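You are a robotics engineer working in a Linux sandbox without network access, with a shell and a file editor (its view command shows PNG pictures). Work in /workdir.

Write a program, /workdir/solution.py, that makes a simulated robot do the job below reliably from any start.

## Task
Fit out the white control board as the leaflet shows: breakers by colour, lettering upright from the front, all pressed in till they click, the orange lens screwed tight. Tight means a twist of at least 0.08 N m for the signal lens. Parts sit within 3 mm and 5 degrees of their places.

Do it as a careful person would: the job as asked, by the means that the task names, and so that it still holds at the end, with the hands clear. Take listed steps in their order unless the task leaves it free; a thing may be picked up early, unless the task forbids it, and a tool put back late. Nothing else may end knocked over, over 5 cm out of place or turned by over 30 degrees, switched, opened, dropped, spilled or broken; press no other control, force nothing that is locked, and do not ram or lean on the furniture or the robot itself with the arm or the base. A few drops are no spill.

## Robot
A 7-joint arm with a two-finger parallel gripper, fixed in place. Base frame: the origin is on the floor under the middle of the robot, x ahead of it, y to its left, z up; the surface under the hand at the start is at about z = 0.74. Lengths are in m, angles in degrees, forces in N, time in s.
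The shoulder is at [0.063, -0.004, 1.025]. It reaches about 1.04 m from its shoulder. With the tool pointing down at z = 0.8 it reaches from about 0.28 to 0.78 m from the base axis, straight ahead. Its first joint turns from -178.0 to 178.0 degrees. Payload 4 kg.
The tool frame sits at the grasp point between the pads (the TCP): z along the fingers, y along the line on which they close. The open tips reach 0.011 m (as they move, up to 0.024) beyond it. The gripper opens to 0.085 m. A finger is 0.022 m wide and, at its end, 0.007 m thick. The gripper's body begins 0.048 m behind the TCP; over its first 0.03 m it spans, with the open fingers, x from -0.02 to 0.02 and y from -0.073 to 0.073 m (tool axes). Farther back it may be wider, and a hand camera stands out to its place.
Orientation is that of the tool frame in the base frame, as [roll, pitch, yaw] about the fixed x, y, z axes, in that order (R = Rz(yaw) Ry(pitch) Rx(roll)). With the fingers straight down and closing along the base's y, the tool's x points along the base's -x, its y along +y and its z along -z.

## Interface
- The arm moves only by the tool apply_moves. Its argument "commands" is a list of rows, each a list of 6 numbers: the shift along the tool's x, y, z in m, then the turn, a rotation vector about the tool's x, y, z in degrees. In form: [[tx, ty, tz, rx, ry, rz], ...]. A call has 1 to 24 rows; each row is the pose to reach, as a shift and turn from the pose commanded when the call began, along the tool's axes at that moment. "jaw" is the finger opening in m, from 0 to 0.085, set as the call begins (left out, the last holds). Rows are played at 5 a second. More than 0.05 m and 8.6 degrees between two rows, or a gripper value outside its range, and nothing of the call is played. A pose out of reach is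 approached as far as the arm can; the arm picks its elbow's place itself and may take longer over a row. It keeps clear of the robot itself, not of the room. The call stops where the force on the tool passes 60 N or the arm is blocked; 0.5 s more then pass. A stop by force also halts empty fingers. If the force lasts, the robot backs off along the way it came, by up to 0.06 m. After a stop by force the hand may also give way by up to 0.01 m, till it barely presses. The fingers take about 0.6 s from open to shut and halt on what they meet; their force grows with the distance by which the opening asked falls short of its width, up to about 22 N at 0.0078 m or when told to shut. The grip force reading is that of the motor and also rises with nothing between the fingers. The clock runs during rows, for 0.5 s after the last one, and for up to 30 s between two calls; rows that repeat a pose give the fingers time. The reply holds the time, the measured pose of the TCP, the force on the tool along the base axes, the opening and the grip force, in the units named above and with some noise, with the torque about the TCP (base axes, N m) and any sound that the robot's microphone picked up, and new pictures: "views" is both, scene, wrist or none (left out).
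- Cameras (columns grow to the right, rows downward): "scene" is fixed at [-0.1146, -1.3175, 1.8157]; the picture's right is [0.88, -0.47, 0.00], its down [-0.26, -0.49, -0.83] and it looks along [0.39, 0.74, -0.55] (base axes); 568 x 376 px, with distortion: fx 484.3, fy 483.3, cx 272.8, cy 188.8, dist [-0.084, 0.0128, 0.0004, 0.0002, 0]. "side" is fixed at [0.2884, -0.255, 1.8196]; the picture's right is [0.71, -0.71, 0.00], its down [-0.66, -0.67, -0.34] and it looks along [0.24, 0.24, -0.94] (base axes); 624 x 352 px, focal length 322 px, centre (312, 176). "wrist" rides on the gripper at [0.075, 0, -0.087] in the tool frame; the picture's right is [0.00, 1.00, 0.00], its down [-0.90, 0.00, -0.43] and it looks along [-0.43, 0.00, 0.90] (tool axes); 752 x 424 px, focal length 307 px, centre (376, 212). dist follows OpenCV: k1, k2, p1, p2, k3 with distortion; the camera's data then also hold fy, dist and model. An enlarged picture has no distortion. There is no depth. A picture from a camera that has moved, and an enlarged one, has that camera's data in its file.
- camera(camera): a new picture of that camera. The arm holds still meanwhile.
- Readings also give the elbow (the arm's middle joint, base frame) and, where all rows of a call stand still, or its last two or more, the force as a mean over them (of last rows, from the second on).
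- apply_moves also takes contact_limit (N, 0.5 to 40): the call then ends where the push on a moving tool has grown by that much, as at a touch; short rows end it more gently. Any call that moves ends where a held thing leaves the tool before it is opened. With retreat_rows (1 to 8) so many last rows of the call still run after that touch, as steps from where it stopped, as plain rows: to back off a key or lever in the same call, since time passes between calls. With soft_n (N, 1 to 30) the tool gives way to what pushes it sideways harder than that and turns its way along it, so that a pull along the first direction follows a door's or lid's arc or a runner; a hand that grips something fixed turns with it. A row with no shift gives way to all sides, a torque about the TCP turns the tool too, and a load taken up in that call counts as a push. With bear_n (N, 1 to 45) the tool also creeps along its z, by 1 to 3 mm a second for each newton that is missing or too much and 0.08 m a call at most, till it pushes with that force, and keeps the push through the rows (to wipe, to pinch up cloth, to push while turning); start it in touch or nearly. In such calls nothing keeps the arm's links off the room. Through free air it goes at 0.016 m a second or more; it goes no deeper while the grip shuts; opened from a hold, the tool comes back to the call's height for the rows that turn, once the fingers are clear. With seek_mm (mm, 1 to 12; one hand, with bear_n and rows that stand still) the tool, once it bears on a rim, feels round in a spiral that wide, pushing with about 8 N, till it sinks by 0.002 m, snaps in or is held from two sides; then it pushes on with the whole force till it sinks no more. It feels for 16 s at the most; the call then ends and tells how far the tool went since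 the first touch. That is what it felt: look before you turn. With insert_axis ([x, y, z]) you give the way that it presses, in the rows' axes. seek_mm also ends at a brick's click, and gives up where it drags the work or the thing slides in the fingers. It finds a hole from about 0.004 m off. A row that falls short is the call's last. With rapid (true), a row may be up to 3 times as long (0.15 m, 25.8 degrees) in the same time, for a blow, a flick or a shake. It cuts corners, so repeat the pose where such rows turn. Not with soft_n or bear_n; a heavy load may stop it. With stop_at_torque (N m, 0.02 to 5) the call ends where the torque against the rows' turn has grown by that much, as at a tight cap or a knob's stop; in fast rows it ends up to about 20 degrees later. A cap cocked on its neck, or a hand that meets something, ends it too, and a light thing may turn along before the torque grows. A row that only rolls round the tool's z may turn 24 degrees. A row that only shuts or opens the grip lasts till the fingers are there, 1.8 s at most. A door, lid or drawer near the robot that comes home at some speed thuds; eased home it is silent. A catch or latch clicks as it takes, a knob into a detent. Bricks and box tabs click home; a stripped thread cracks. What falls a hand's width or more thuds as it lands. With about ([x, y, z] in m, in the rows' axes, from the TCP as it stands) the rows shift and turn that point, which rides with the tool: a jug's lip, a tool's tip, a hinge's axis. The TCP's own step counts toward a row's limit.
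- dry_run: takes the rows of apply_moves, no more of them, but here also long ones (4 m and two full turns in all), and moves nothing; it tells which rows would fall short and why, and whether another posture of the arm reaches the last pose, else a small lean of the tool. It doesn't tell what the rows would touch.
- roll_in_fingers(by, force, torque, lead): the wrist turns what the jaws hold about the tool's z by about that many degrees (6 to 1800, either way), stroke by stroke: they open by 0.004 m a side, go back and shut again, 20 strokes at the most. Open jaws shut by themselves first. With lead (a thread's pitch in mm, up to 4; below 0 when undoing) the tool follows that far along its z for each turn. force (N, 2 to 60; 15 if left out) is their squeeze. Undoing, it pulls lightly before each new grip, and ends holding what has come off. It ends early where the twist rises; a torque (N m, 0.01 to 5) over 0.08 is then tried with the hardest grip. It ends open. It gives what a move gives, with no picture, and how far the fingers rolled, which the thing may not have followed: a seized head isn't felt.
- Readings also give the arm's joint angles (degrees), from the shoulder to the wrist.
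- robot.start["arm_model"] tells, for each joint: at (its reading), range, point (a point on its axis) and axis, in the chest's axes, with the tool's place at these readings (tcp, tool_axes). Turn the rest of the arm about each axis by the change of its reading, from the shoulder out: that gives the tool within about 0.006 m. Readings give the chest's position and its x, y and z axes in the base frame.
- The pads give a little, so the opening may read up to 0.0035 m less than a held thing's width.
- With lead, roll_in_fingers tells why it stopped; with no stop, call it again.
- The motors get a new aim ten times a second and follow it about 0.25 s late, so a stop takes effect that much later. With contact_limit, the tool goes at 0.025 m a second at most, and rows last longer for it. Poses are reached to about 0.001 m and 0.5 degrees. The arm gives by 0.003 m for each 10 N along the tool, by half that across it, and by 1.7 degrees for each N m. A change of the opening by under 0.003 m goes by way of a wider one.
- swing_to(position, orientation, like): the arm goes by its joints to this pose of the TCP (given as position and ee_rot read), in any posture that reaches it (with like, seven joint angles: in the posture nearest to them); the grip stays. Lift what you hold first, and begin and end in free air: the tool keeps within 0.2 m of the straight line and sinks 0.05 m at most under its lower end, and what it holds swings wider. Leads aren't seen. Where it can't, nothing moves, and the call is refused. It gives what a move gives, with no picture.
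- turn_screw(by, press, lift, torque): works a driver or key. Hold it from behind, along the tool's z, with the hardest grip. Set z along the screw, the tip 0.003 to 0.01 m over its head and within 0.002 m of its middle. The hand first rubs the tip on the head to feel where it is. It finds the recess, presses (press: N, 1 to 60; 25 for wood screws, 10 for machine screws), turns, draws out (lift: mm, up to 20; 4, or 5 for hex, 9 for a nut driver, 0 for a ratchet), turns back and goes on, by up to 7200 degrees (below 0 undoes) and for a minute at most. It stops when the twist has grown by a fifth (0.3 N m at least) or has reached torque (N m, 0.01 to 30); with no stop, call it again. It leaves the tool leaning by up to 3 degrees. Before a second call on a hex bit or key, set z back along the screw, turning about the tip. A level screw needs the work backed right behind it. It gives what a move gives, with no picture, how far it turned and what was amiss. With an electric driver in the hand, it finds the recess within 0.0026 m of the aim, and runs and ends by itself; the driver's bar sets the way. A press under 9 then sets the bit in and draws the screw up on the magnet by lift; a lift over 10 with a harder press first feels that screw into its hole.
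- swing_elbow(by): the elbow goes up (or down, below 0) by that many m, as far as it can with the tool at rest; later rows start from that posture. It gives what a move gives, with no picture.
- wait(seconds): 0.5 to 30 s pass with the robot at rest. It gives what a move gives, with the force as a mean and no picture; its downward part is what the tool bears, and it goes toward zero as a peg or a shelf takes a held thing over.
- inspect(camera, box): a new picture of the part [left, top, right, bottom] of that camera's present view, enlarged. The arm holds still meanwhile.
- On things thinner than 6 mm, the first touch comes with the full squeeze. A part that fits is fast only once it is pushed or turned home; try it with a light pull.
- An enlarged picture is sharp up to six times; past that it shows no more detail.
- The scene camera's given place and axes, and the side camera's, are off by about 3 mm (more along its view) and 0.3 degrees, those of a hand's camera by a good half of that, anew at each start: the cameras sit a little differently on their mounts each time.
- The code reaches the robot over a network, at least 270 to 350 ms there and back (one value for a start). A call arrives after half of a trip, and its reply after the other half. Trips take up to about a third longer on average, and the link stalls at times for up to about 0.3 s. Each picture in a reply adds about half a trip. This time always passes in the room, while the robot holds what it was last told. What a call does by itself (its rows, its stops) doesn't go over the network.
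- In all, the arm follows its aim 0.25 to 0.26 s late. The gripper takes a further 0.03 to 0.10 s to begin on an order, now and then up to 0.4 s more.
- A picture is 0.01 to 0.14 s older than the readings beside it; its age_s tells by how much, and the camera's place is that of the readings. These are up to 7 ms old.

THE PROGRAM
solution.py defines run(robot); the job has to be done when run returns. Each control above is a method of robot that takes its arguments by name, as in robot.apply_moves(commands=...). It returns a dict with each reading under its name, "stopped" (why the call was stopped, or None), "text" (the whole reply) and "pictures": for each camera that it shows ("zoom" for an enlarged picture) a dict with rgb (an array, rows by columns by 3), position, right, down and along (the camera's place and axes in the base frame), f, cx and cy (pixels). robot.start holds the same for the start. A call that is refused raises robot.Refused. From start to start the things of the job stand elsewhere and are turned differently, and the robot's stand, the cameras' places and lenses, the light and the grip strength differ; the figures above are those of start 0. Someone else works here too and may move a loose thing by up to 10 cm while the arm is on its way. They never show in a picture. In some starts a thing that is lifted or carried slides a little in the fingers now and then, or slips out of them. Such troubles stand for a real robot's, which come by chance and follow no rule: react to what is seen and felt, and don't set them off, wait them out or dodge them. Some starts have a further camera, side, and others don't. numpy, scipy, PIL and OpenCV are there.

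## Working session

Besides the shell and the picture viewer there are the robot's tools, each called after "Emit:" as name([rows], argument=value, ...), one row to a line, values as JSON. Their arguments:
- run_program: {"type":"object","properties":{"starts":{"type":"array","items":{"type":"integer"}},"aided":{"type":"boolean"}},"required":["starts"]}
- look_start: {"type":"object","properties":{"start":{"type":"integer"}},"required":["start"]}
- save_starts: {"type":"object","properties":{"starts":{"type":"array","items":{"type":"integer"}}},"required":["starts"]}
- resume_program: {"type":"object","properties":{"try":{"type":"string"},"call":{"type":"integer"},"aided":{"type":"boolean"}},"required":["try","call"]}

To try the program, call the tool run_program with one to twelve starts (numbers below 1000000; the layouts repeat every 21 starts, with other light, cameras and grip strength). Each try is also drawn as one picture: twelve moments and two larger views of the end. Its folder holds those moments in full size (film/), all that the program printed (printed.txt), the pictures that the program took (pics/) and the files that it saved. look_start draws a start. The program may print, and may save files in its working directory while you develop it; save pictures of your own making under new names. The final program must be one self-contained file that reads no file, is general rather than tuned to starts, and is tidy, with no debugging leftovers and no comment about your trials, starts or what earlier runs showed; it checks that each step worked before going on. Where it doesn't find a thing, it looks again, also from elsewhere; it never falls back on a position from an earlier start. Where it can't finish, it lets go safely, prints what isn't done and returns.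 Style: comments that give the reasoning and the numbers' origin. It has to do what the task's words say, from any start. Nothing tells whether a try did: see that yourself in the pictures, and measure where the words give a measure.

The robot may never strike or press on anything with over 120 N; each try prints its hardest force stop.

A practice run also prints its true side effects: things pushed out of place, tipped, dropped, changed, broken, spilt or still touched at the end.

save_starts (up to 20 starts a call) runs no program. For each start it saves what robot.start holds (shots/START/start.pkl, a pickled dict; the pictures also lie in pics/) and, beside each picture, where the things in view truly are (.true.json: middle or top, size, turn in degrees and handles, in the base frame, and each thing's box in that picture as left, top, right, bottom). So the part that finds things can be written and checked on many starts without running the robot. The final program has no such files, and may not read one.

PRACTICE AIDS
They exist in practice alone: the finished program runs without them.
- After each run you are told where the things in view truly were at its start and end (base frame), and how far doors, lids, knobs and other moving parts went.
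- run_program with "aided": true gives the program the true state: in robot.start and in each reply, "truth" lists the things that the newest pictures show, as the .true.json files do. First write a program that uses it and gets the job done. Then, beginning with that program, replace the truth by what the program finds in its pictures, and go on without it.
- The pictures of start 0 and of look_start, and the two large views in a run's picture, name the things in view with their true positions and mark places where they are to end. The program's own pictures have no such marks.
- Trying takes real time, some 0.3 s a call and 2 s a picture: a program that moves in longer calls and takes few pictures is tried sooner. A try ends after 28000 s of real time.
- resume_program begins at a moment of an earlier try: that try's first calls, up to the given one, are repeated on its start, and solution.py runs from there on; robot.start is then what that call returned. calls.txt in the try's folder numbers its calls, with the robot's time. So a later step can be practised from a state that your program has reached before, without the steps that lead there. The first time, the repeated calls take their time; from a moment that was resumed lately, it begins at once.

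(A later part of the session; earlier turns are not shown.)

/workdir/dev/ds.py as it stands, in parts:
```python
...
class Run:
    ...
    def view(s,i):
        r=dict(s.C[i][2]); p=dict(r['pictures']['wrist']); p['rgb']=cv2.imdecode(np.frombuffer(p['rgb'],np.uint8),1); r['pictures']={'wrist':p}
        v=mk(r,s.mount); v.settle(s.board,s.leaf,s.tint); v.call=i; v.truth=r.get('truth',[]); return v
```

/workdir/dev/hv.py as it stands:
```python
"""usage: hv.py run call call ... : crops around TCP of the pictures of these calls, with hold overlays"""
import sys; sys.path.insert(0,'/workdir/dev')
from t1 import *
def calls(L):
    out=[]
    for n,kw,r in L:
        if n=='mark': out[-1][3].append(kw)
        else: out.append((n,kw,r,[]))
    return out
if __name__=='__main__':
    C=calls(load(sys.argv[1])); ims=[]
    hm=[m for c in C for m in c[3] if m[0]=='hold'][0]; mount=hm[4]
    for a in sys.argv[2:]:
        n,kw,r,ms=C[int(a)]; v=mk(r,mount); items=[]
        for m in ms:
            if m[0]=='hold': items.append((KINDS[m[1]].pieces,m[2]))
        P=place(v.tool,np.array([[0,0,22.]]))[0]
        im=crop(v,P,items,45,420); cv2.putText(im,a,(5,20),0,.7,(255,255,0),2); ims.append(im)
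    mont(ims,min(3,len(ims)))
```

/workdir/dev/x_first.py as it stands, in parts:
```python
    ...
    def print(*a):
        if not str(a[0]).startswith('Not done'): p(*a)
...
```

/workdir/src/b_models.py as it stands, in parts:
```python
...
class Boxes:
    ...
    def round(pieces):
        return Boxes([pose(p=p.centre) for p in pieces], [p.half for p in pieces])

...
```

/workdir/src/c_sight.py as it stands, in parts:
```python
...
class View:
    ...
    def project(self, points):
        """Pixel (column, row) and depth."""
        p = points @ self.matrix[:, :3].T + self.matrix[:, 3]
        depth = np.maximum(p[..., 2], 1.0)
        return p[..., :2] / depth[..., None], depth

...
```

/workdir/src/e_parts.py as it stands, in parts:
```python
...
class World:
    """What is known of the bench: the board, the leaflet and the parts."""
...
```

```bash
cd /workdir; cat dev/tr.sh dev/tb.sh dev/z.py dev/pv.py dev/lg.py; bash dev/tr.sh 64 170 260 170 | head -70
```

```text
#!/bin/bash
# tr.sh start from to : dev log lines for call range
d=$(ls -d /workdir/runs/*_start$1 | tail -1)
awk -v a=$2 -v b=$3 '{n=substr($1,2)+0; if(n>=a&&n<=b) print}' $d/dev.txt | sed 's/stopped in row/row/; s/the force on the tool/F/; s/  */ /g; s/\[ /[/g; s/ \]/]/g' | cut -c1-${4:-190}
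#!/bin/bash
# tb.sh start [before] [after] [pattern]: log lines round troubles
d=$(ls -d /workdir/runs/*_start$1 | tail -1)
grep -v "agree" $d/dev.txt | grep -B${2:-3} -A${3:-3} "${4:-trouble}" | sed 's/stopped in row/row/; s/the force on the tool/F/; s/  */ /g; s/\[ /[/g; s/ \]/]/g' | cut -c1-${W:-165}
"""usage: z.py start x y z half call... : crops round a board point"""
from ds import *
R=Run(sys.argv[1]); P=place(R.board,np.array([[float(a) for a in sys.argv[2:5]]]))[0]; ims=[]
for c in sys.argv[6:]:
    c=int(c)
    while not R.C[c][2].get('pictures'): c-=1
    v=R.view(c); im=crop(v,P,[],float(sys.argv[5]),300); cv2.putText(im,str(c),(5,20),0,.7,(255,255,0),2); ims.append(im)
mont(ims,4)
"""usage: pv.py start:call ... : whole pictures of these calls (or of the last picture before)"""
import sys; sys.path.insert(0,'/workdir/dev')
from hv import *
ims=[]; cache={}
for a in sys.argv[1:]:
    s,c=a.split(':'); c=int(c)
    if s not in cache: cache={s:calls(load(s,False))}
    C=cache[s]
    while not C[c][2].get('pictures'): c-=1
    im=cv2.imdecode(np.frombuffer(C[c][2]['pictures']['wrist']['rgb'],np.uint8),1)[:,76:676].copy()
    cv2.putText(im,'%s:%d'%(s,c),(5,20),0,.7,(255,255,0),2); ims.append(im)
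mont(ims,2 if len(ims)<5 else 3,size=(600,424) if len(ims)<7 else (500,353))
import pickle,cv2,numpy as np,glob
np.set_printoptions(precision=2,suppress=True,linewidth=160)
def load(d,pics=True):
    if not str(d).startswith('/'): d=sorted(glob.glob(f'/workdir/runs/*_start{d}'))[-1] if str(d).isdigit() else '/workdir/runs/'+d
    out=[]
    with open(d+'/log.pkl','rb') as f:
        while True:
            try: n,kw,r=pickle.load(f)
            except EOFError: break
            if pics and r.get('pictures'):
                for v in r['pictures'].values(): v['rgb']=cv2.imdecode(np.frombuffer(v['rgb'],np.uint8),1)
            out.append((n,kw,r))
    return out
def marked(L,name):
    return [(L[i][1][1:],next(x[2] for x in L[i+1:] if x[2].get('pictures'))) for i in range(len(L)) if L[i][0]=='mark' and L[i][1][0]==name]
def mont(ims,nc,fn='/workdir/m.png',size=None):
    size=size or ims[0].shape[1::-1]
    ims=[cv2.resize(im,size,interpolation=cv2.INTER_AREA) if im.shape[1::-1]!=tuple(size) else im for im in ims]
    while len(ims)%nc: ims.append(np.zeros_like(ims[0]))
    cv2.imwrite(fn,np.vstack([np.hstack(ims[i:i+nc]) for i in range(0,len(ims),nc)])[...,::-1])
[172 427] at [0.1 -0.2 0.1] tilt 0.6 F [-2.3 -0.2 0.1] M [-0.11, -0.13, 0.01] ['snap'] row 8: F lean 1
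[175 433] refit speed controller True [0. 0.1 0.1 -0. -0. 0.] 3 [3.12, 0.98, 0.81, 0.25] at [-154.9 -292.7 -9.1] tilt 0
[175 433] speed controller for the frame at (-34, -122)
[179 441] picked cost 1.9 w 34/48 lean 0 open 34.0 miss [0. -1.5 -0.7 0.1 0. -0.4] F [0.1 0. 0.1] j [-24. 53. 21. 79. -22. 52. -40.]
[180 443] trouble: row 7: the held thing left the tool; the commanded pose is now the measured one
[183 450] refit orange breaker True [-0. -0.2 0. -0.1 0. -0.] 3 [3.1, 0.77, 1.0, 0.45] at [-67.9 -235.2 15.] tilt 0
[184 454] refit orange breaker True [-0.2 0.1 -0.2 0. 0. 0.2] 3 [3.86, 0.96, 0.93, 0.45] at [-68.1 -235.1 14.8] tilt 0
[185 458] found speed controller [-20.3 -45.5 29.] tilt 90 2
[186 467] refit speed controller False [0. 0. 0. 0. 0. 0.] 2 [0.39, 0.2, 1.0, -0.01] at [-20.3 -45.5 29.] tilt 90
[186 467] trouble: the speed controller is not where it was
[190 481] found speed controller [7. 30.6 47.] tilt 90 1
[191 485] agree speed controller -1.27 
[191 485] agree speed controller 0.78 
[191 485] refit speed controller True [1.9 1.6 -17.9 127.2 -0.1 127.2] 1 [-0.06, 0.51, 0.99, -0.55] at [8.8 32.2 29.1] tilt 90
[193 492] agree speed controller -0.42 
[193 492] refit speed controller False [0. 0. 0. 0. 0. 0.] 1 [-0.49, 0.29, 0.99, -0.55] at [8.8 32.2 29.1] tilt 90
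[193 492] found speed controller [-11.8 -32.3 29.2] tilt 90 2
[194 498] agree speed controller -0.42 
[194 498] refit speed controller False [0. 0. 0. 0. 0. 0.] 2 [-0.55, 0.26, 0.97, -0.55] at [-11.8 -32.3 29.2] tilt 90
[194 498] found speed controller [-220.4 -288.3 -9.] tilt 180 1
[196 508] agree speed controller -0.63 
[196 508] agree speed controller 0.57 
[196 508] refit speed controller True [38.3 -0. 28.2 -49.8 115.3 -34.1] 1 [1.34, 0.53, 0.95, 0.0] at [-182.1 -288.3 19.2] tilt 58
[197 513] refit speed controller False [0. 0. 0. 0. 0. 0.] 1 [-0.77, 0.1, 0.5, 0.0] at [-182.1 -288.3 19.2] tilt 58
[197 513] trouble: the speed controller is not where it was
[202 526] found speed controller [-38.4 -12.1 22.] tilt 0 2
[203 530] agree speed controller 0.33 
[203 530] refit speed controller False [0. 0. 0. 0. 0. 0.] 2 [-0.22, 0.45, 0.92, -0.55] at [-38.4 -12.1 22.] tilt 0
[203 530] trouble: the speed controller is not where it was
[207 544] found speed controller [-220.2 -289.2 -9.] tilt 0 2
[208 552] refit speed controller True [1.8 3.7 3.4 -179. 14.5 -3.7] 3 [2.36, 0.99, 1.0, 0.0] at [-218.5 -285.6 -5.6] tilt 178
[209 558] agree green breaker 0.59 
[209 558] refit green breaker True [-0.2 0.4 0.5 0. -0.1 0.6] 3 [2.9, 0.85, 0.73, 0.45] at [-68.2 -274.6 15.4] tilt 0
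[209 558] agree speed controller -0.19 
[209 558] refit speed controller False [0. 0. 0. 0. 0. 0.] 3 [0.57, 0.37, 0.61, 0.0] at [-218.5 -285.6 -5.6] tilt 178
[209 558] trouble: the speed controller is not where it was
[212 568] found speed controller [20.6 -99.2 24.5] tilt 42 1
[215 579] agree speed controller -1.20 
[215 579] refit speed controller False [0. 0. 0. 0. 0. 0.] 1 [1.64, 0.84, 0.3, -0.04] at [20.6 -99.2 24.5] tilt 42
[215 579] found speed controller [-227.1 -297.6 16.] tilt 90 1
[218 594] agree speed controller -2.60 
[218 594] refit speed controller False [0. 0. 0. 0. 0. 0.] 1 [-0.63, 0.0, 0.33, 0.0] at [-227.1 -297.6 16.] tilt 90
[218 594] found speed controller [33.9 120.4 13.5] tilt 11 2
[218 594] sliding the speed controller
[222 608] trouble: no grip reaches it
[224 612] refit orange breaker True [0. -0. -0. -0. 0. 0.4] 3 [3.12, 0.89, 1.0, 0.45] at [-68.1 -235.1 14.8] tilt 0
[224 612] orange breaker for the slot at (30, 39)
[228 620] picked cost 1.8 w 10/24 lean 0 open 9.9 miss [0.3 -0.6 -0.3 0.1 -0.3 -0.4] F [0. -0.5 0.1] j [-17. 57. 21. 66. -20. 62. 39.]
[231 627] trouble: DEV drop orange breaker at [16. 1. 85.]
[235 636] agree speed controller 0.53 
[235 636] refit speed controller False [0. 0. 0. 0. 0. 0.] 2 [1.78, 0.76, 0.0, 0.25] at [33.9 120.4 13.5] tilt 11
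[235 636] found orange breaker [-8.9 -65.8 13.1] tilt 56 2
[236 640] refit orange breaker True [0.1 -0.4 0.2 0.4 -0. -0.4] 3 [3.32, 0.98, 1.0, 0.45] at [-67.7 314.9 15.3] tilt 0
[236 640] orange breaker for the slot at (30, 39)
[240 648] picked cost 2.4 w 10/24 lean 0 open 9.9 miss [-0.2 0.3 0.4 -0.2 0.4 0.2] F [0.2 0.3 0.1] j [37. 56. 23. 67. -22. 60. -13.]
[241 652] hold doubt 0.0 [-0. 0.2 -0.4 0.2 -0. 0.] open 9.9 TRUE [-0.6 -0.2 -1.1] tilt 0/0
[247 661] at [0.3 -0.4 0.3] tilt 0.4 F [-0.5 0.5 1.2] M [-0.01, -0.06, -0.01] ['snap'] row 8: F lean 0
[250 667] refit orange breaker True [-0. -0.1 -0.1 0. -0. 0.2] 3 [3.3, 0.98, 1.0, 0.45] at [-68. -315. 14.8] tilt 0
[250 667] orange breaker for the slot at (30, -39)
[254 675] picked cost 1.8 w 10/24 lean 0 open 9.7 miss [0.2 -0. -0. 0.2 0.2 -0.3] F [-0.1 0.3 -0.2] j [-25. 62. 22. 53. -21. 68. 44.]
[255 679] hold doubt 0.0 [-0. 0.2 -0.3 0.1 -0. -0.] open 9.7 TRUE [-0.6 0.3 -1.4] tilt 0/0
[258 685] at [0.2 -0.2 -0.5] tilt 0.3 F [0.5 0.7 0.3] M [-0.09, 0.11, -0.02] ['snap'] row 10: F lean 0
```

```bash
cd /workdir; cat dev/ds.py dev/b1.py dev/b1.sh dev/ed.py dev/build.sh; ls runs/019_start64 | head; tail -25 runs/019_start64/printed.txt | cut -c1-200
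```

```text
"""data set access for full aided runs"""
import sys; sys.path.insert(0,'/workdir/dev')
from hv import *
class Run:
    def __init__(s,name):
        s.C=calls(load(name,False))
        m=[m for c in s.C for m in c[3] if m[0] in('hold','pick')][0]
        s.mount,s.board,s.tint=m[4:7]
        s.pics=[i for i,c in enumerate(s.C) if i and c[2].get('pictures')]
        s.leaf=Boxes()
        V=[s.view(i) for i in s.pics[:6]]
        s.tint=V[0].settle(s.board,Boxes(),None)
        s.leaf=find_leaflet(V,s.board)
    def view(s,i):
        r=dict(s.C[i][2]); p=dict(r['pictures']['wrist']); p['rgb']=cv2.imdecode(np.frombuffer(p['rgb'],np.uint8),1); r['pictures']={'wrist':p}
        v=mk(r,s.mount); v.settle(s.board,s.leaf,s.tint); v.call=i; v.truth=r.get('truth',[]); return v
"""single-view benchmark: every loose true part near the camera: fit from a perturbed/rough pose, and agreement"""
from ds import *
import json
def rough_pose(t,W,v):
    m=model_of(t)
    if t['tilt']==0: return truth_pose(t)[None]
    c=np.array(t['centre'])*1e3; rng=np.random.default_rng(1)
    R=about(EZ,rng.uniform(0,360,1500))@about(EX,np.full(1500,t['tilt']))@about(EZ,rng.uniform(0,360,1500))
    return pose(R,c-R@np.array([0,0,(m.top+m.foot)/2]))
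rows=[]
for s in sys.argv[1:]:
    R=Run(s)
    for i in R.pics[6:]:
        r=R.C[i][2]
        if r['opening']<0.083: continue
        v=R.view(i); W=World(R.board,R.leaf)
        ups={id(t):Part(model_of(t),truth_pose(t),[]) for t in v.truth if t['tilt']==0}
        W.parts=list(ups.values())
        near=sorted(v.truth,key=lambda t:length(np.array(t['centre'])*1e3-place(v.tool,np.array([[0,0,110.]]))[0]))[:2]
        for k,t in enumerate(near):
            c=np.array(t['centre'])*1e3
            if length(c-v.eye)>300 or not v.shows(v.project(c)[0],25): continue
            p=ups.get(id(t)); m=model_of(t)
            if p and p.model in BREAKERS and p.centre[2]>788 : continue
            ag=W.agreement(p,p.pose,v) if p else None
            if p and ag is None: continue
            res=W.fit(m,rough_pose(t,W,v),[v],p)
            if res:
                _,e,dy,dt=errs(res[1],[t]); 
            else: e,dy,dt=np.ones(3)*99,99,99
            rows.append((int(s),i,k,short(m.name),t['tilt'],round(float(length(e)),1),round(float(dy),1),round(float(dt),1),[round(float(x),2) for x in W.last],ag and round(float(ag),2)))
json.dump(rows,open('/tmp/b1_%s.json'%sys.argv[1],'w'))
cd /workdir/dev; export OMP_NUM_THREADS=1; rm -f /tmp/b1_*.json; (python b1.py 42 43 44 46 47 48 50 & python b1.py 51 52 53 54 56 66 67; wait); python b1r.py $1
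def sub(fn,a,b,n=1):
    fn='/workdir/'+fn if not fn.startswith('/') else fn
    s=open(fn).read(); assert s.count(a)>=1,(fn,a); open(fn,'w').write(s.replace(a,b) if n==0 else s.replace(a,b,n))
A,B,C,D,E,F,G,H=['src/'+n for n in ('a_base.py','b_models.py','c_sight.py','d_board.py','e_parts.py','f_plan.py','g_hand.py','h_job.py')]
cd /workdir; cat src/[a-z]_*.py dev/rec.py $1 > solution.py; python3 -c "import ast;ast.parse(open('solution.py').read())" && wc -l solution.py
calls.txt
dev.txt
film
film.png
log.pkl
pics
printed.txt
solution.py
  it was pressed computer True
  trouble: DEV drop regulator at [  16. -141.   86.]
  the lens: wound 719 h -0.3 twist 0.26 True []
  trouble: stopped in row 7: the held thing left the tool; the commanded pose is now the measured one
  trouble: the speed controller is not where it was
  trouble: the speed controller is not where it was
  trouble: the speed controller is not where it was
  trouble: the speed controller is not where it was
  sliding the speed controller
  trouble: no grip reaches it
  trouble: DEV drop orange breaker at [16.  1. 85.]
  trouble: no grip reaches it
  sliding the speed controller
  trouble: neither a grip nor a fingertip reaches it
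  sliding the speed controller
  trouble: neither a grip nor a fingertip reaches it
  sliding the speed controller
  trouble: neither a grip nor a fingertip reaches it
  sliding the speed controller
  trouble: neither a grip nor a fingertip reaches it
  sliding the speed controller
  trouble: neither a grip nor a fingertip reaches it
Not done: speed controller for the frame at (-34, -122)
calls 378 sim 996 real 1143 cpu 102
```

```bash
cd /workdir/dev; cat hv.py | head -50; python z.py 64 -219 -286 -9 70 183 184 196 207 208 209 212 218; python - <<'E'
from ds import *
R=Run('64')
for c in (175,183,184,208,209,222,300):
    while not R.C[c][2].get('pictures'): c-=1
    for t in R.C[c][2].get('truth',[]):
        if 'contr' in t['name'] and abs(t['centre'][2]-0.762)>0.004 or ('contr' in t['name'] and t.get('tilt')): print(c,{k:v for k,v in t.items() if k not in('box','boxes')})
E
```

```text
"""usage: hv.py run call call ... : crops around TCP of the pictures of these calls, with hold overlays"""
import sys; sys.path.insert(0,'/workdir/dev')
from t1 import *
def calls(L):
    out=[]
    for n,kw,r in L:
        if n=='mark': out[-1][3].append(kw)
        else: out.append((n,kw,r,[]))
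    return out
if __name__=='__main__':
    C=calls(load(sys.argv[1])); ims=[]
    hm=[m for c in C for m in c[3] if m[0]=='hold'][0]; mount=hm[4]
    for a in sys.argv[2:]:
        n,kw,r,ms=C[int(a)]; v=mk(r,mount); items=[]
        for m in ms:
            if m[0]=='hold': items.append((KINDS[m[1]].pieces,m[2]))
        P=place(v.tool,np.array([[0,0,22.]]))[0]
        im=crop(v,P,items,45,420); cv2.putText(im,a,(5,20),0,.7,(255,255,0),2); ims.append(im)
    mont(ims,min(3,len(ims)))
175 {'name': 'speed controller', 'centre': [0.712, 0.082, 0.772], 'size': [0.07, 0.034, 0.024], 'yaw': -90.0, 'tilt': 0, 'foot_top_z': [0.76, 0.784]}
175 {'name': 'speed controller', 'centre': [0.646, 0.082, 0.772], 'size': [0.07, 0.034, 0.024], 'yaw': -90.0, 'tilt': 0, 'foot_top_z': [0.76, 0.784]}
175 {'name': 'speed controller', 'centre': [0.525, -0.333, 0.752], 'size': [0.07, 0.034, 0.024], 'yaw': 89.0, 'tilt': 0, 'foot_top_z': [0.74, 0.764]}
175 {'name': 'speed controller', 'centre': [0.712, -0.162, 0.772], 'size': [0.07, 0.034, 0.024], 'yaw': -90.0, 'tilt': 0, 'foot_top_z': [0.76, 0.784]}
183 {'name': 'speed controller', 'centre': [0.712, 0.082, 0.772], 'size': [0.07, 0.034, 0.024], 'yaw': -90.0, 'tilt': 0, 'foot_top_z': [0.76, 0.784]}
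183 {'name': 'speed controller', 'centre': [0.646, 0.082, 0.772], 'size': [0.07, 0.034, 0.024], 'yaw': -90.0, 'tilt': 0, 'foot_top_z': [0.76, 0.784]}
183 {'name': 'speed controller', 'centre': [0.461, -0.326, 0.752], 'size': [0.07, 0.034, 0.024], 'yaw': 85.0, 'tilt': 180, 'foot_top_z': [0.74, 0.764]}
183 {'name': 'speed controller', 'centre': [0.712, -0.162, 0.772], 'size': [0.07, 0.034, 0.024], 'yaw': -90.0, 'tilt': 0, 'foot_top_z': [0.76, 0.784]}
184 {'name': 'speed controller', 'centre': [0.712, 0.082, 0.772], 'size': [0.07, 0.034, 0.024], 'yaw': -90.0, 'tilt': 0, 'foot_top_z': [0.76, 0.784]}
184 {'name': 'speed controller', 'centre': [0.646, 0.082, 0.772], 'size': [0.07, 0.034, 0.024], 'yaw': -90.0, 'tilt': 0, 'foot_top_z': [0.76, 0.784]}
184 {'name': 'speed controller', 'centre': [0.461, -0.326, 0.752], 'size': [0.07, 0.034, 0.024], 'yaw': 85.0, 'tilt': 180, 'foot_top_z': [0.74, 0.764]}
184 {'name': 'speed controller', 'centre': [0.712, -0.162, 0.772], 'size': [0.07, 0.034, 0.024], 'yaw': -90.0, 'tilt': 0, 'foot_top_z': [0.76, 0.784]}
208 {'name': 'speed controller', 'centre': [0.712, 0.082, 0.772], 'size': [0.07, 0.034, 0.024], 'yaw': -90.0, 'tilt': 0, 'foot_top_z': [0.76, 0.784]}
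208 {'name': 'speed controller', 'centre': [0.646, 0.082, 0.772], 'size': [0.07, 0.034, 0.024], 'yaw': -90.0, 'tilt': 0, 'foot_top_z': [0.76, 0.784]}
208 {'name': 'speed controller', 'centre': [0.461, -0.326, 0.752], 'size': [0.07, 0.034, 0.024], 'yaw': 85.0, 'tilt': 180, 'foot_top_z': [0.74, 0.764]}
208 {'name': 'speed controller', 'centre': [0.712, -0.162, 0.772], 'size': [0.07, 0.034, 0.024], 'yaw': -90.0, 'tilt': 0, 'foot_top_z': [0.76, 0.784]}
209 {'name': 'speed controller', 'centre': [0.712, 0.082, 0.772], 'size': [0.07, 0.034, 0.024], 'yaw': -90.0, 'tilt': 0, 'foot_top_z': [0.76, 0.784]}
209 {'name': 'speed controller', 'centre': [0.646, 0.082, 0.772], 'size': [0.07, 0.034, 0.024], 'yaw': -90.0, 'tilt': 0, 'foot_top_z': [0.76, 0.784]}
209 {'name': 'speed controller', 'centre': [0.461, -0.326, 0.752], 'size': [0.07, 0.034, 0.024], 'yaw': 85.0, 'tilt': 180, 'foot_top_z': [0.74, 0.764]}
209 {'name': 'speed controller', 'centre': [0.712, -0.162, 0.772], 'size': [0.07, 0.034, 0.024], 'yaw': -90.0, 'tilt': 0, 'foot_top_z': [0.76, 0.784]}
218 {'name': 'speed controller', 'centre': [0.712, 0.082, 0.772], 'size': [0.07, 0.034, 0.024], 'yaw': -90.0, 'tilt': 0, 'foot_top_z': [0.76, 0.784]}
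218 {'name': 'speed controller', 'centre': [0.646, 0.082, 0.772], 'size': [0.07, 0.034, 0.024], 'yaw': -90.0, 'tilt': 0, 'foot_top_z': [0.76, 0.784]}
218 {'name': 'speed controller', 'centre': [0.461, -0.326, 0.752], 'size': [0.07, 0.034, 0.024], 'yaw': 85.0, 'tilt': 180, 'foot_top_z': [0.74, 0.764]}
218 {'name': 'speed controller', 'centre': [0.712, -0.162, 0.772], 'size': [0.07, 0.034, 0.024], 'yaw': -90.0, 'tilt': 0, 'foot_top_z': [0.76, 0.784]}
297 {'name': 'speed controller', 'centre': [0.712, 0.082, 0.773], 'size': [0.07, 0.034, 0.024], 'yaw': -90.0, 'tilt': 0, 'foot_top_z': [0.761, 0.785]}
297 {'name': 'speed controller', 'centre': [0.646, 0.082, 0.772], 'size': [0.07, 0.034, 0.024], 'yaw': -90.0, 'tilt': 0, 'foot_top_z': [0.76, 0.784]}
297 {'name': 'speed controller', 'centre': [0.461, -0.326, 0.752], 'size': [0.07, 0.034, 0.024], 'yaw': 85.0, 'tilt': 180, 'foot_top_z': [0.74, 0.764]}
297 {'name': 'speed controller', 'centre': [0.712, -0.162, 0.772], 'size': [0.07, 0.034, 0.024], 'yaw': -90.0, 'tilt': 0, 'foot_top_z': [0.76, 0.784]}
```

View /workdir/m.png

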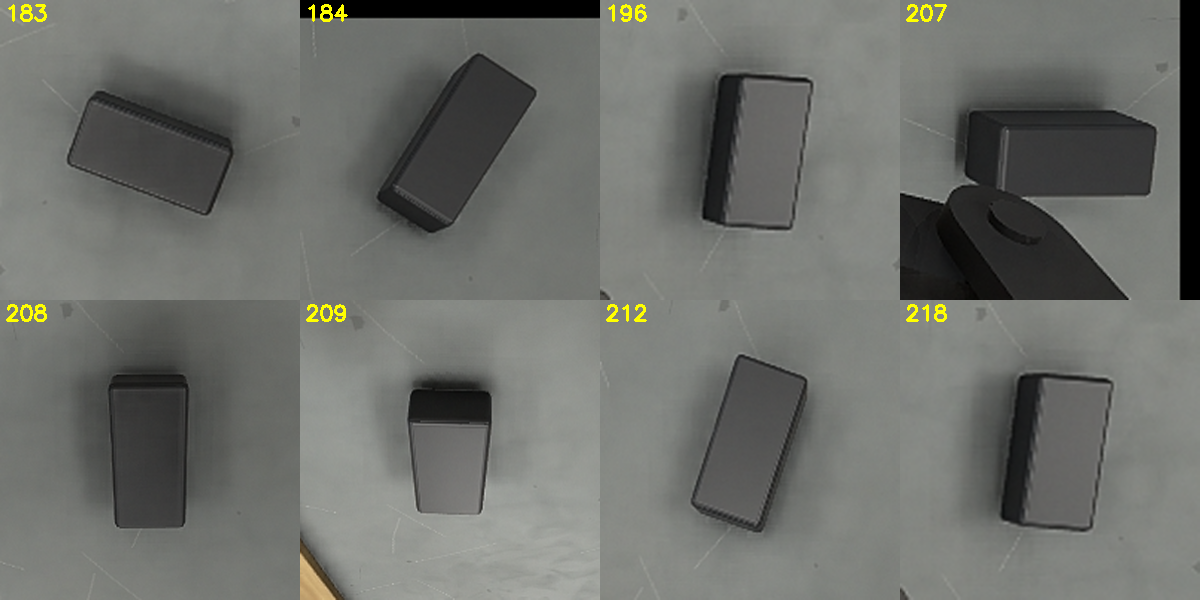

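```bash
cd /workdir; for s in 69 70; do echo == $s; grep -n "lens" runs/019_start$s/dev.txt | grep -v agree | sed 's/  */ /g; s/\[ /[/g; s/ \]/]/g' | cut -d: -f2- | cut -c1-150 | head -22; done
```

```text
== 69
[8 29] found signal lens [60. -354.7 10.3] tilt 0 3
[80 212] refit signal lens True [-0.1 -0.1 0. -0. 0. 117.6] 3 [4.86, 0.66, 1.0, 0.6] at [59.9 -354.9 10.4] tilt 0
[80 212] signal lens for the socket at (126, -143)
[87 226] trouble: DEV drop signal lens at [124. -144. 64.]
[94 249] found signal lens [9.2 -209.2 10.5] tilt 0 1
[95 255] refit signal lens False [0. 0. 0. 0. 0. 0.] 1 [3.62, 0.18, 1.0, 0.6] at [9.2 -209.2 10.5] tilt 0
[95 255] trouble: the signal lens is not where it was
[101 274] found signal lens [12.1 -206.6 10.5] tilt 0 1
[102 279] refit signal lens False [0. 0. 0. 0. 0. 0.] 1 [4.12, 0.33, 1.0, 0.6] at [12.1 -206.6 10.5] tilt 0
[105 290] refit signal lens False [0. 0. 0. 0. 0. 0.] 1 [3.69, 0.16, 1.0, 0.6] at [12.1 -206.6 10.5] tilt 0
[105 290] trouble: the signal lens is not where it was
[110 306] found signal lens [12.1 -206.7 10.5] tilt 0 2
[111 312] refit signal lens False [0. 0. 0. 0. 0. 0.] 2 [3.73, 0.18, 1.0, 0.6] at [12.1 -206.7 10.5] tilt 0
[111 312] trouble: the signal lens is not where it was
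[117 331] found signal lens [12.5 -206.7 10.5] tilt 0 1
[118 338] refit signal lens False [0. 0. 0. 0. 0. 0.] 1 [3.73, 0.22, 1.0, 0.6] at [12.5 -206.7 10.5] tilt 0
[118 338] trouble: the signal lens is not where it was
[124 357] found signal lens [12.5 -206.5 10.5] tilt 0 1
[128 372] refit signal lens False [0. 0. 0. 0. 0. 0.] 1 [3.68, 0.16, 1.0, 0.6] at [12.5 -206.5 10.5] tilt 0
[128 372] trouble: the signal lens is not where it was
[132 385] found signal lens [3.7 -207.7 16.] tilt 36 1
[190 505] refit signal lens True [8.8 0. -5.5 34.4 -15.7 -58.] 1 [4.55, 0.5, 1.0, 0.6] at [12.5 -207.7 10.5] tilt 0
== 70
[8 28] found signal lens [60. -355.6 10.6] tilt 0 3
[64 173] refit signal lens True [-0.1 0.8 0.3 -0. -0. -44.3] 3 [4.89, 0.66, 1.0, 0.6] at [59.9 -354.7 10.8] tilt 0
[64 173] signal lens for the socket at (126, -143)
[71 187] trouble: DEV drop signal lens at [120. -156. 64.]
[76 200] found signal lens [97.4 -281.6 10.5] tilt 0 2
[77 204] refit signal lens False [0. 0. 0. 0. 0. 0.] 2 [4.21, 0.34, 1.0, 0.6] at [97.4 -281.6 10.5] tilt 0
[77 204] trouble: the signal lens is not where it was
[83 224] found signal lens [97.2 -276.3 10.5] tilt 0 1
[84 228] refit signal lens False [0. 0. 0. 0. 0. 0.] 1 [3.53, 0.13, 1.0, 0.6] at [97.2 -276.3 10.5] tilt 0
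[87 239] refit signal lens True [1.9 -0.5 0. 0. 0. -2.6] 1 [4.48, 0.49, 1.0, 0.6] at [99.1 -276.8 10.5] tilt 0
[87 239] signal lens for the socket at (126, -143)
[95 254] refit signal lens True [0.7 4.1 -0. -0. 0. -71.5] 1 [4.34, 0.44, 1.0, 0.6] at [99.7 -272.6 10.5] tilt 0
[96 258] refit signal lens False [0. 0. 0. 0. 0. 0.] 1 [3.19, 0.3, 0.98, 0.6] at [99.7 -272.6 10.5] tilt 0
[99 269] found signal lens [100.9 -270.9 10.5] tilt 0 1
[100 274] refit signal lens False [0. 0. 0. 0. 0. 0.] 1 [4.17, 0.36, 1.0, 0.6] at [100.9 -270.9 10.5] tilt 0
[100 274] trouble: the signal lens is not where it was
[106 292] found signal lens [101.1 -270.9 10.5] tilt 0 1
[107 298] refit signal lens False [0. 0. 0. 0. 0. 0.] 1 [4.27, 0.4, 1.0, 0.6] at [101.1 -270.9 10.5] tilt 0
[107 298] trouble: the signal lens is not where it was
[113 316] found signal lens [101. -270.8 10.5] tilt 0 1
[114 320] refit signal lens False [0. 0. 0. 0. 0. 0.] 1 [3.37, 0.23, 1.0, 0.6] at [101. -270.8 10.5] tilt 0
[116 327] refit signal lens True [-1.5 -1.2 0. 0. 0. 1.] 1 [4.36, 0.43, 1.0, 0.6] at [99.5 -272. 10.5] tilt 0
```

```bash
cd /workdir; grep -n "regulator\|trouble" runs/019_start68/dev.txt | grep -v agree | sed 's/  */ /g; s/\[ /[/g; s/ \]/]/g' | cut -d: -f2- | cut -c1-140 | head -48
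```

```text
[8 28] found regulator [-157.8 -342.9 -8.9] tilt 0 2
[16 70] trouble: DEV drop computer at [123. 200. 57.]
[28 95] trouble: DEV drop computer at [125. 122. 55.]
[51 156] refit regulator True [-0.1 0.1 0. -0. -0. 0.1] 3 [4.89, 0.94, 0.98, 0.25] at [-157.8 -342.8 -8.9] tilt 0
[51 156] regulator for the frame at (126, 32)
[59 173] trouble: DEV drop regulator at [124. 33. 55.]
[63 182] found regulator [81.7 10.9 15.9] tilt 90 2
[64 191] refit regulator True [-0.1 -0.1 0.2 -0. -0. 0.] 3 [2.84, 0.86, 0.98, 0.25] at [81.6 10.8 16.] tilt 90
[64 191] regulator for the bench at (-170, 0), on the way
[75 217] refit regulator True [1. -1.3 -0.1 156.3 -89.2 -0.] 1 [3.53, 1.0, 0.99, 0.25] at [-169. -1.4 2.9] tilt 90
[76 222] refit regulator True [0.5 1.9 0. 0. 0. 179.4] 1 [2.34, 0.72, 0.77, 0.25] at [-168.5 0.5 2.9] tilt 90
[77 227] refit regulator True [-0.6 -1.3 0.3 155.7 -90.2 -0.] 2 [3.56, 1.0, 1.0, 0.25] at [-169.1 -0.8 3.2] tilt 90
[78 233] refit regulator True [0. 0.1 0.1 -155.7 90.3 0.1] 3 [2.33, 0.76, 0.76, 0.25] at [-169.1 -0.7 3.2] tilt 90
[79 238] refit regulator True [0.1 -0.2 0. 155.5 -90.5 -0.] 3 [3.48, 1.0, 0.98, 0.25] at [-169. -0.9 3.3] tilt 90
[79 238] trouble: the plan does not settle
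[83 249] refit regulator True [0.1 -0. 0. -0.2 -0.2 -179.6] 3 [2.6, 0.9, 0.9, 0.25] at [-169. -0.9 3.3] tilt 90
[84 255] refit regulator True [0.1 0. -0.1 -0.1 -0. -179.7] 3 [3.01, 1.0, 0.99, 0.25] at [-168.9 -0.9 3.1] tilt 90
[91 280] refit regulator True [-0.1 0.2 -0. 0.1 -0.1 180.] 3 [1.83, 0.48, 0.81, 0.25] at [-169. -0.7 3.1] tilt 90
[92 285] refit regulator True [-0.2 -0.5 -0.3 0. -0. 179.9] 1 [3.47, 1.0, 0.99, 0.25] at [-169.2 -1.2 2.8] tilt 90
[93 290] refit regulator True [0.9 1.6 0.1 -156.5 88.8 -0.] 1 [2.37, 0.76, 0.77, 0.25] at [-168.2 0.4 2.9] tilt 90
[94 296] refit regulator True [-0.7 -1.3 0.3 156.3 -89.1 0.] 2 [3.47, 0.99, 0.99, 0.25] at [-168.9 -0.9 3.2] tilt 90
[95 301] refit regulator True [-0.1 0.1 0.1 -155.5 90.6 0.] 3 [2.23, 0.72, 0.73, 0.25] at [-169. -0.8 3.2] tilt 90
[95 301] trouble: the plan does not settle
[98 311] refit regulator True [-0. -0.1 -0.1 0. 0. 0.4] 3 [2.6, 0.9, 0.89, 0.25] at [-169. -0.9 3.2] tilt 90
[99 316] refit regulator True [-0.2 0. 0.1 89.9 156. -0.1] 3 [3.03, 1.0, 0.99, 0.25] at [-169.2 -0.9 3.2] tilt 90
[100 321] refit regulator True [0.1 -0.1 -0.1 -0.1 0. -179.8] 3 [3.4, 0.99, 0.97, 0.25] at [-169.1 -1. 3.1] tilt 90
[101 327] refit regulator True [1.1 1.9 -0.3 0.1 0.1 178.5] 1 [2.22, 0.68, 0.76, 0.25] at [-168. 0.9 2.9] tilt 90
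[102 333] refit regulator True [-1.2 -1.8 0.5 -0. -0.1 -178.7] 2 [3.48, 1.0, 0.99, 0.25] at [-169.1 -0.9 3.3] tilt 90
[103 339] refit regulator True [-0. 0.1 0. 0.1 0.2 180.] 3 [2.44, 0.78, 0.76, 0.25] at [-169.2 -0.9 3.3] tilt 90
[104 344] refit regulator True [0. -0.1 -0. 0.2 0.2 179.6] 3 [3.42, 1.0, 0.98, 0.25] at [-169.1 -0.9 3.3] tilt 90
[104 344] trouble: the plan does not settle
[107 354] refit regulator True [0.1 -0.1 -0.1 0.1 0. -0.] 3 [2.58, 0.9, 0.89, 0.25] at [-169.1 -1. 3.2] tilt 90
[108 359] refit regulator True [0.1 -0.1 -0.2 0. -0.1 0.7] 3 [3.02, 1.0, 0.99, 0.25] at [-169. -1.1 3.] tilt 90
[109 365] refit regulator True [-0. 0.1 0.1 0. -0.1 180.] 3 [2.29, 0.74, 0.76, 0.25] at [-169. -1. 3.1] tilt 90
[110 371] refit regulator True [-0. 0.1 0.1 0. -0.1 180.] 3 [3.43, 1.0, 1.0, 0.25] at [-169. -0.9 3.3] tilt 90
[111 377] refit regulator True [0. 0.1 0. 156.7 -88.5 0.] 3 [2.45, 0.75, 0.8, 0.25] at [-169. -0.8 3.3] tilt 90
[112 383] refit regulator True [-0. -0.1 -0.1 156.5 -88.7 -0.] 3 [3.51, 0.99, 1.0, 0.25] at [-169. -1. 3.2] tilt 90
[113 390] refit regulator True [0.2 0.1 0.1 -156.7 88.5 0.] 3 [2.32, 0.76, 0.72, 0.25] at [-168.8 -0.8 3.3] tilt 90
[113 390] trouble: the plan does not settle
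[116 399] refit regulator True [-0.2 -0.3 -0.3 -157.1 87.9 -0.1] 3 [2.62, 0.92, 0.88, 0.25] at [-169. -1.2 3.] tilt 90
[117 405] refit regulator True [0. 0.2 -0.1 0.1 -0.1 -180.] 3 [3.02, 1.0, 0.99, 0.25] at [-169. -1. 2.9] tilt 90
[124 431] refit regulator True [-0. -0.1 0.1 -0. 0. 179.6] 3 [3.53, 1.0, 0.99, 0.25] at [-169. -1.2 3.] tilt 90
[125 438] refit regulator True [1.1 2.3 -0.2 -156.5 88.8 0.] 1 [2.34, 0.72, 0.81, 0.25] at [-167.9 1.2 2.9] tilt 90
[126 444] refit regulator True [-1.4 -2.7 -0. 156.5 -88.9 0.] 1 [3.53, 1.0, 0.98, 0.25] at [-169.3 -1.5 2.9] tilt 90
[127 450] refit regulator True [1.1 2. -0. 0. 0. 179.9] 1 [2.37, 0.72, 0.77, 0.25] at [-168.2 0.4 2.8] tilt 90
[128 456] refit regulator True [-0.7 -1.4 0.3 -0.1 -0. -179.9] 2 [3.57, 0.99, 1.0, 0.25] at [-168.9 -0.9 3.1] tilt 90
[128 456] trouble: the plan does not settle
[138 476] trouble: DEV drop radio at [-32. -108. 58.]
```

```bash
cd /workdir/dev; python z.py 68 -169 -1 3 45 75 76 77 78 83 84 93 94; cp ../m.png /tmp/a.png; python z.py 69 12 -207 8 35 94 95 102 105 111 118 128 132; python -c "
import cv2,numpy as np
cv2.imwrite('/workdir/m.png',np.vstack([cv2.imread('/tmp/a.png'),cv2.imread('/workdir/m.png')]))"; python - <<'E'
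from ds import *
for s,nm,cs in(('68','regul',(63,75,76)),('69','lens',(94,95,102,105,118,132)),('70','lens',(76,77,84,87,96,107))):
  R=Run(s)
  for c in cs:
    while not R.C[c][2].get('pictures'): c-=1
    for t in R.C[c][2].get('truth',[]):
        if nm in t['name']: print(s,c,np.array(t['centre'])*1e3-R.board[:3,3],t.get('yaw'),t['tilt'],t['size'],t['foot_top_z'])
E
```

```text
68 63 [82.28 11.15 16.42] -104.0 90 [0.044, 0.032, 0.02] [0.759, 0.791]
68 75 [-168.72   -0.85    3.42] 72.0 90 [0.044, 0.032, 0.02] [0.74, 0.784]
68 76 [-168.72   -0.85    3.42] 72.0 90 [0.044, 0.032, 0.02] [0.74, 0.784]
69 94 [  10.09 -209.47    8.66] -50.0 94 [0.032, 0.032, 0.037] [0.746, 0.789]
69 95 [  10.09 -209.47    8.66] -50.0 94 [0.032, 0.032, 0.037] [0.746, 0.789]
69 102 [  10.09 -209.47    8.66] -50.0 94 [0.032, 0.032, 0.037] [0.746, 0.789]
69 105 [  10.09 -209.47    8.66] -50.0 94 [0.032, 0.032, 0.037] [0.746, 0.789]
69 118 [  10.09 -209.47    8.66] -50.0 94 [0.032, 0.032, 0.037] [0.746, 0.789]
69 132 [  10.09 -209.47    8.66] -50.0 94 [0.032, 0.032, 0.037] [0.746, 0.789]
70 76 [  97.   -280.06    8.33] -9.0 94 [0.032, 0.032, 0.037] [0.744, 0.791]
70 77 [  97.   -280.06    8.33] -9.0 94 [0.032, 0.032, 0.037] [0.744, 0.791]
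70 84 [  97.   -280.06    8.33] -9.0 94 [0.032, 0.032, 0.037] [0.744, 0.791]
70 87 [  97.   -280.06    8.33] -9.0 94 [0.032, 0.032, 0.037] [0.744, 0.791]
70 96 [ 101.   -275.06    8.33] -10.0 94 [0.032, 0.032, 0.037] [0.743, 0.791]
70 107 [ 101.   -275.06    8.33] -10.0 94 [0.032, 0.032, 0.037] [0.743, 0.791]
```

View /workdir/m.png

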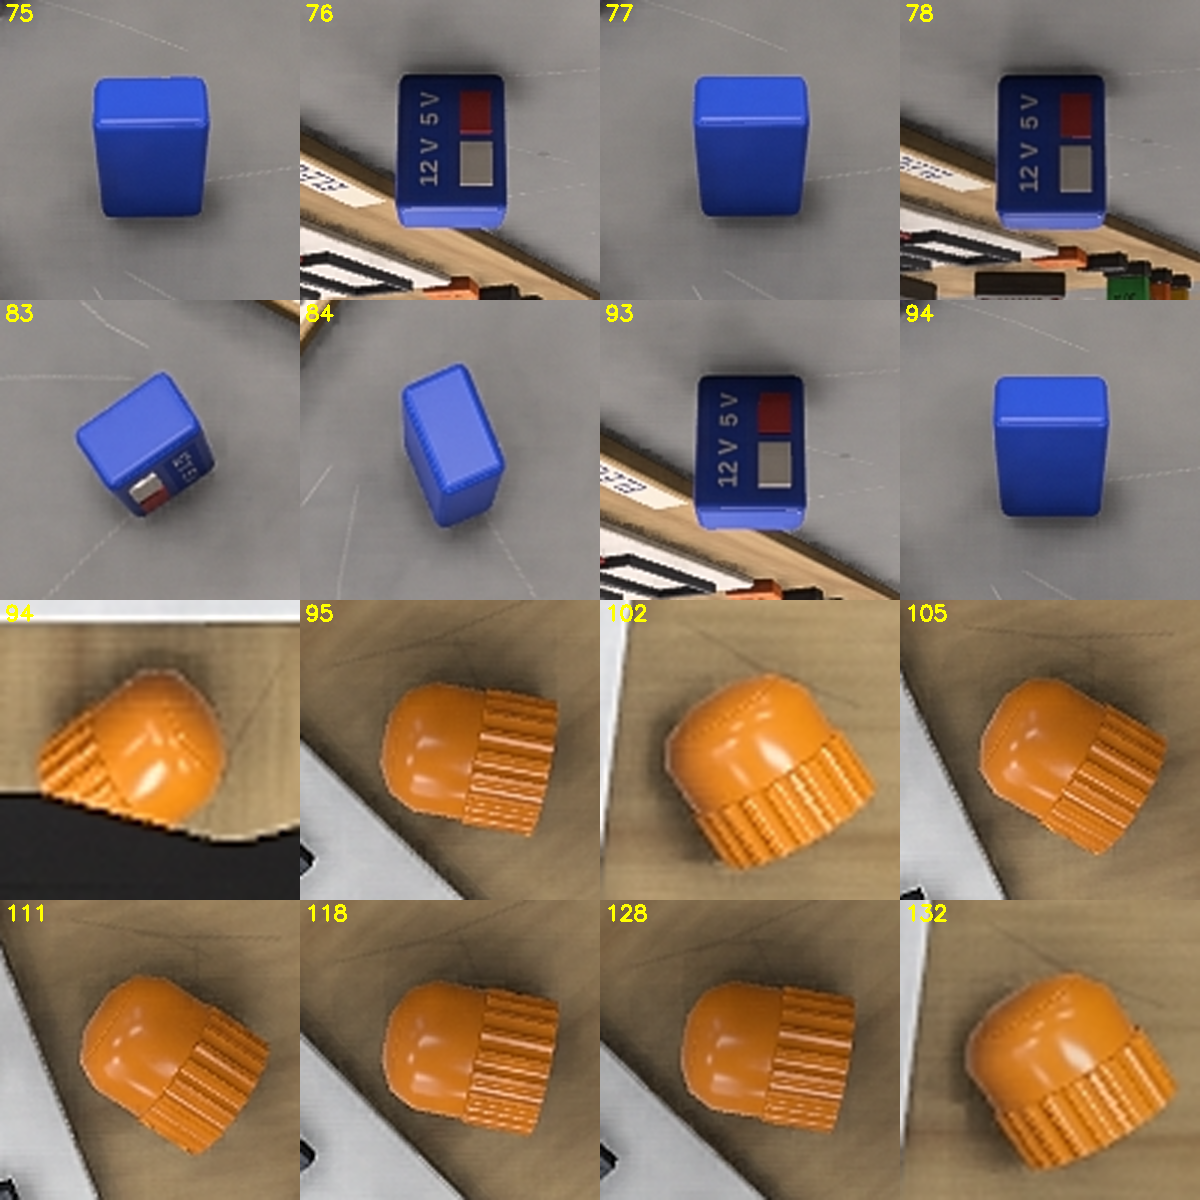

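```bash
cd /workdir/dev; cat t1.py | head -60; cat b1r.py sv.sh sv.py both.sh; python - <<'E'
from ds import *
def col(v,P,r=2):
    u=v.project(P)[0].round().astype(int); return v.image[u[1]-r:u[1]+r+1,u[0]-r:u[0]+r+1].reshape(-1,3).mean(0).round(2).tolist()
R=Run('64'); P=np.array([461,-326,764.])
for c in (183,184,196,208,209,212,218): v=R.view(c); print(c,col(v,P),col(v,P+[45,0,-24]))
R=Run('68'); 
for c in (76,78,93):
    v=R.view(c); W=World(R.board,R.leaf); cen=R.board[:3,3]+[-168.7,-.85,3.1]
    u=v.project(cen)[0].round().astype(int); s=45*v.f/v.project(cen)[1]/150
    for nm,(a,b) in dict(red=(26,-38),white=(26,12),body=(-5,40)).items():
        x,y=int(u[0]+a*s),int(u[1]+b*s); print(c,nm,v.image[y-1:y+2,x-1:x+2].reshape(-1,3).mean(0).round(2).tolist())
E
```

```text
import os,sys,time,glob; sys.path.insert(0,'/workdir/dev')
from lg import *
for f in sorted(glob.glob(os.environ.get('SRC','/workdir/src')+'/[a-h]_*.py')): exec(open(f).read())
def tool(r): return pose(Rotation.from_euler('xyz', r['ee_rot'], degrees=True).as_matrix(), 1000*np.array(r['position']))
def mk(r,mount): return View(r['pictures']['wrist'],tool(r),1000*r['opening'],mount)
def calib(L,show=True):
    r=L[0][2]; p=r['pictures']['wrist']; mount=pose(p=camera_axes(p).T@(1000*(p['position']-r['position'])))
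    t=time.time(); hv=mk(marked(L,'high')[0][1],mount); sc,board=spot_board(hv); b0=board; t1=time.time()
    V=[hv]+[mk(r,mount) for _,r in marked(L,'survey')]
    tint=hv.settle(board,Boxes(),None)
    for v in V[1:]: v.settle(board,Boxes(),tint)
    board,mount,sh=calibrate(V,board,mount)
    B=[kw[1:] for n,kw,r in L if n=='mark' and kw[0]=='B'][0]
    if show: print('%.2f'%sc,b0[:2,3]-B,board[:3,3]-[*B,759],'%.2f'%turn_vector(board[:3,:3])[2],(inverse(V[1].tool)@V[1].pose)[:3,3],turn_vector(mount[:3,:3]),'%.2f'%sh,'%.1f %.1f'%(t1-t,time.time()-t1))
    return V,board,mount,tint
if __name__=='__main__':
    for s in range(21,40): print(s,end=' '); calib(load(s))
def overlay(v,items,box=None,k=3,reach=None):
    box=(0,0,*v.size) if box is None else box
    box=[int(b) for b in box]; pad=cv2.copyMakeBorder(v.rgb,300,300,300,300,0)
    im=cv2.resize(pad[box[1]+300:box[3]+300,box[0]+300:box[2]+300],None,fx=k,fy=k,interpolation=cv2.INTER_CUBIC)
    for pieces,T in items:
        P,N,C=outline(v,pieces,T,2.5); uv=v.project(place(T,P))[0]
        for p in ((uv+.5-box[:2])*k-.5): cv2.circle(im,tuple(np.round(p*8).astype(int)),8,(0,255,255),-1,cv2.LINE_AA,3)
    return im
from lay import layout
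def short(n): return n.split()[0][0].upper() if 'breaker' in n else n.split()[-1][:3]
def errs(part,TR):
    m=part.model; mid=place(part.pose,np.array([[0,0,-4. if m in BREAKERS else 2 if m is CONTROLLER else 0]]))[0]
    c=[t for t in TR if short(t['name'])==short(m.name)]
    if not c: return None,np.ones(3)*99,99,99
    t=min(c,key=lambda t:length(mid-np.array(t['centre'])*1e3))
    R=part.pose[:3,:3]; tilt=angle_between(R[:,2],EZ); x=R[:,1] if m in BREAKERS else R[:,0]
    dy=wrap(np.degrees(np.arctan2(x[1],x[0]))-t['yaw']); 
    if len(m.twins)>1: dy=wrap(2*dy)/2
    if m.is_round or t['tilt']>40: dy=0
    return t,mid-np.array(t['centre'])*1e3,dy,tilt-t['tilt']
def world_of(s,L=None):
    L=L or load(s); V,board,mount,tint=calib(L,False); leaf=find_leaflet(V,board)
    for v in V: v.settle(board,leaf,tint)
    return World(board,leaf),V,mount,tint,L
def model_of(t): return next(m for m in KINDS if short(m.name)==short(t['name']))
def truth_pose(t):
    m=model_of(t); c=np.array(t['centre'])*1e3
    if m in BREAKERS: return pose(about(EZ,t['yaw']+90),c+[0,0,4])
    return pose(about(EZ,t['yaw']),[c[0],c[1],t['foot_top_z'][0]*1e3-m.foot])
def closeviews(L,W,mount,tint):
    out=[]
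    for (t,),r in marked(L,'close'):
        v=mk(r,mount); v.settle(W.board,W.leaflet,tint); out.append((t,v))
    return out
def crop(v,P,items,mm=55,px=330):
    uv,d=v.project(P); h=mm*v.f/d; box=np.round([uv[0]-h,uv[1]-h,uv[0]+h,uv[1]+h])
    return cv2.resize(overlay(v,items,box,px/(2*h)*1.0),(px,px))
import json,glob,numpy as np,sys
rows=[r for f in sorted(glob.glob('/tmp/b1_*.json')) for r in json.load(open(f))]
bad=[r for r in rows if r[5]>2.2 or abs(r[6])>3 or abs(r[7])>4]
weak=[r for r in rows if r[9] and r[9]<1]
print(len(rows),'bad',len(bad),'(target %d)'%sum(r[2]==0 for r in bad),'none',sum(r[5]>90 for r in rows),'weak',len(weak))
for n in sorted({r[3] for r in rows}): print(n,'%d/%d/%d'%(sum(r[3]==n for r in bad),sum(r[3]==n for r in weak),sum(r[3]==n for r in rows)),end='  ')
print()
if len(sys.argv)>1:
    for r in bad+[r for r in weak if r not in bad]: print(*r)
cd /workdir/dev; export OMP_NUM_THREADS=1; (python3 sv.py 42 43 44 46 47 48 50 51 52 53 54 > /tmp/a.txt & python3 sv.py 56 57 58 59 60 61 62 66 67 75 76 >/tmp/b.txt; wait); cat /tmp/a.txt /tmp/b.txt | grep -v '\[\] $'
"""survey benchmark on aided runs: missing / phantom / error"""
from ds import *
for s in sys.argv[1:]:
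    R=Run(s); V=[R.view(i) for i in R.pics[:6]]; W=World(R.board,R.leaf); t0=time.time(); W.search_all(V)
    TR={}
    for v in V:
        for t in v.truth: TR[tuple(np.round(t['centre'],2))]=t
    TR=list(TR.values()); out=[]
    for p in W.parts:
        t,e,dy,dt=errs(p,TR)
        if length(e)>4 or abs(dy)>6 or abs(dt)>10: out.append('%s(t%d) e%.0f y%.0f t%.0f'%(short(p.model.name),t['tilt'] if t else -1,length(e),dy,dt))
    print(s,len(W.parts),'%.0fs'%(time.time()-t0),[short(m.name) for m in KINDS if W.missing(m)],' | '.join(out))
(OMP_NUM_THREADS=1 python3 $1 21 22 23 24 25 26 27 28 29 > /tmp/a.txt 2>&1 &  OMP_NUM_THREADS=1 python3 $1 30 31 32 33 34 36 37 38 39 > /tmp/b.txt 2>&1; wait); cat /tmp/a.txt /tmp/b.txt
183 [0.5299999713897705, 0.5199999809265137, 0.5299999713897705] [0.9900000095367432, 0.9900000095367432, 1.0]
184 [0.5, 0.49000000953674316, 0.5099999904632568] [0.9900000095367432, 0.9900000095367432, 0.9900000095367432]
196 [0.8500000238418579, 0.8299999833106995, 0.8500000238418579] [1.0700000524520874, 1.0700000524520874, 1.0700000524520874]
208 [0.5, 0.49000000953674316, 0.5] [0.949999988079071, 0.949999988079071, 0.9599999785423279]
209 [0.8799999952316284, 0.8600000143051147, 0.8700000047683716] [1.1200000047683716, 1.1200000047683716, 1.1299999952316284]
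212 [0.6600000262260437, 0.6499999761581421, 0.6700000166893005] [1.0199999809265137, 1.0299999713897705, 1.0299999713897705]
218 [0.8600000143051147, 0.8399999737739563, 0.8600000143051147] [1.0800000429153442, 1.0800000429153442, 1.090000033378601]
76 red [0.5600000023841858, 0.17000000178813934, 0.1599999964237213]
76 white [0.7599999904632568, 0.7200000286102295, 0.6700000166893005]
76 body [0.12999999523162842, 0.2199999988079071, 0.5899999737739563]
78 red [0.5199999809265137, 0.14000000059604645, 0.14000000059604645]
78 white [0.7300000190734863, 0.6899999976158142, 0.6399999856948853]
78 body [0.12999999523162842, 0.20999999344348907, 0.550000011920929]
93 red [0.5400000214576721, 0.1599999964237213, 0.15000000596046448]
93 white [0.7599999904632568, 0.7200000286102295, 0.6700000166893005]
93 body [0.14000000059604645, 0.2199999988079071, 0.5899999737739563]
```

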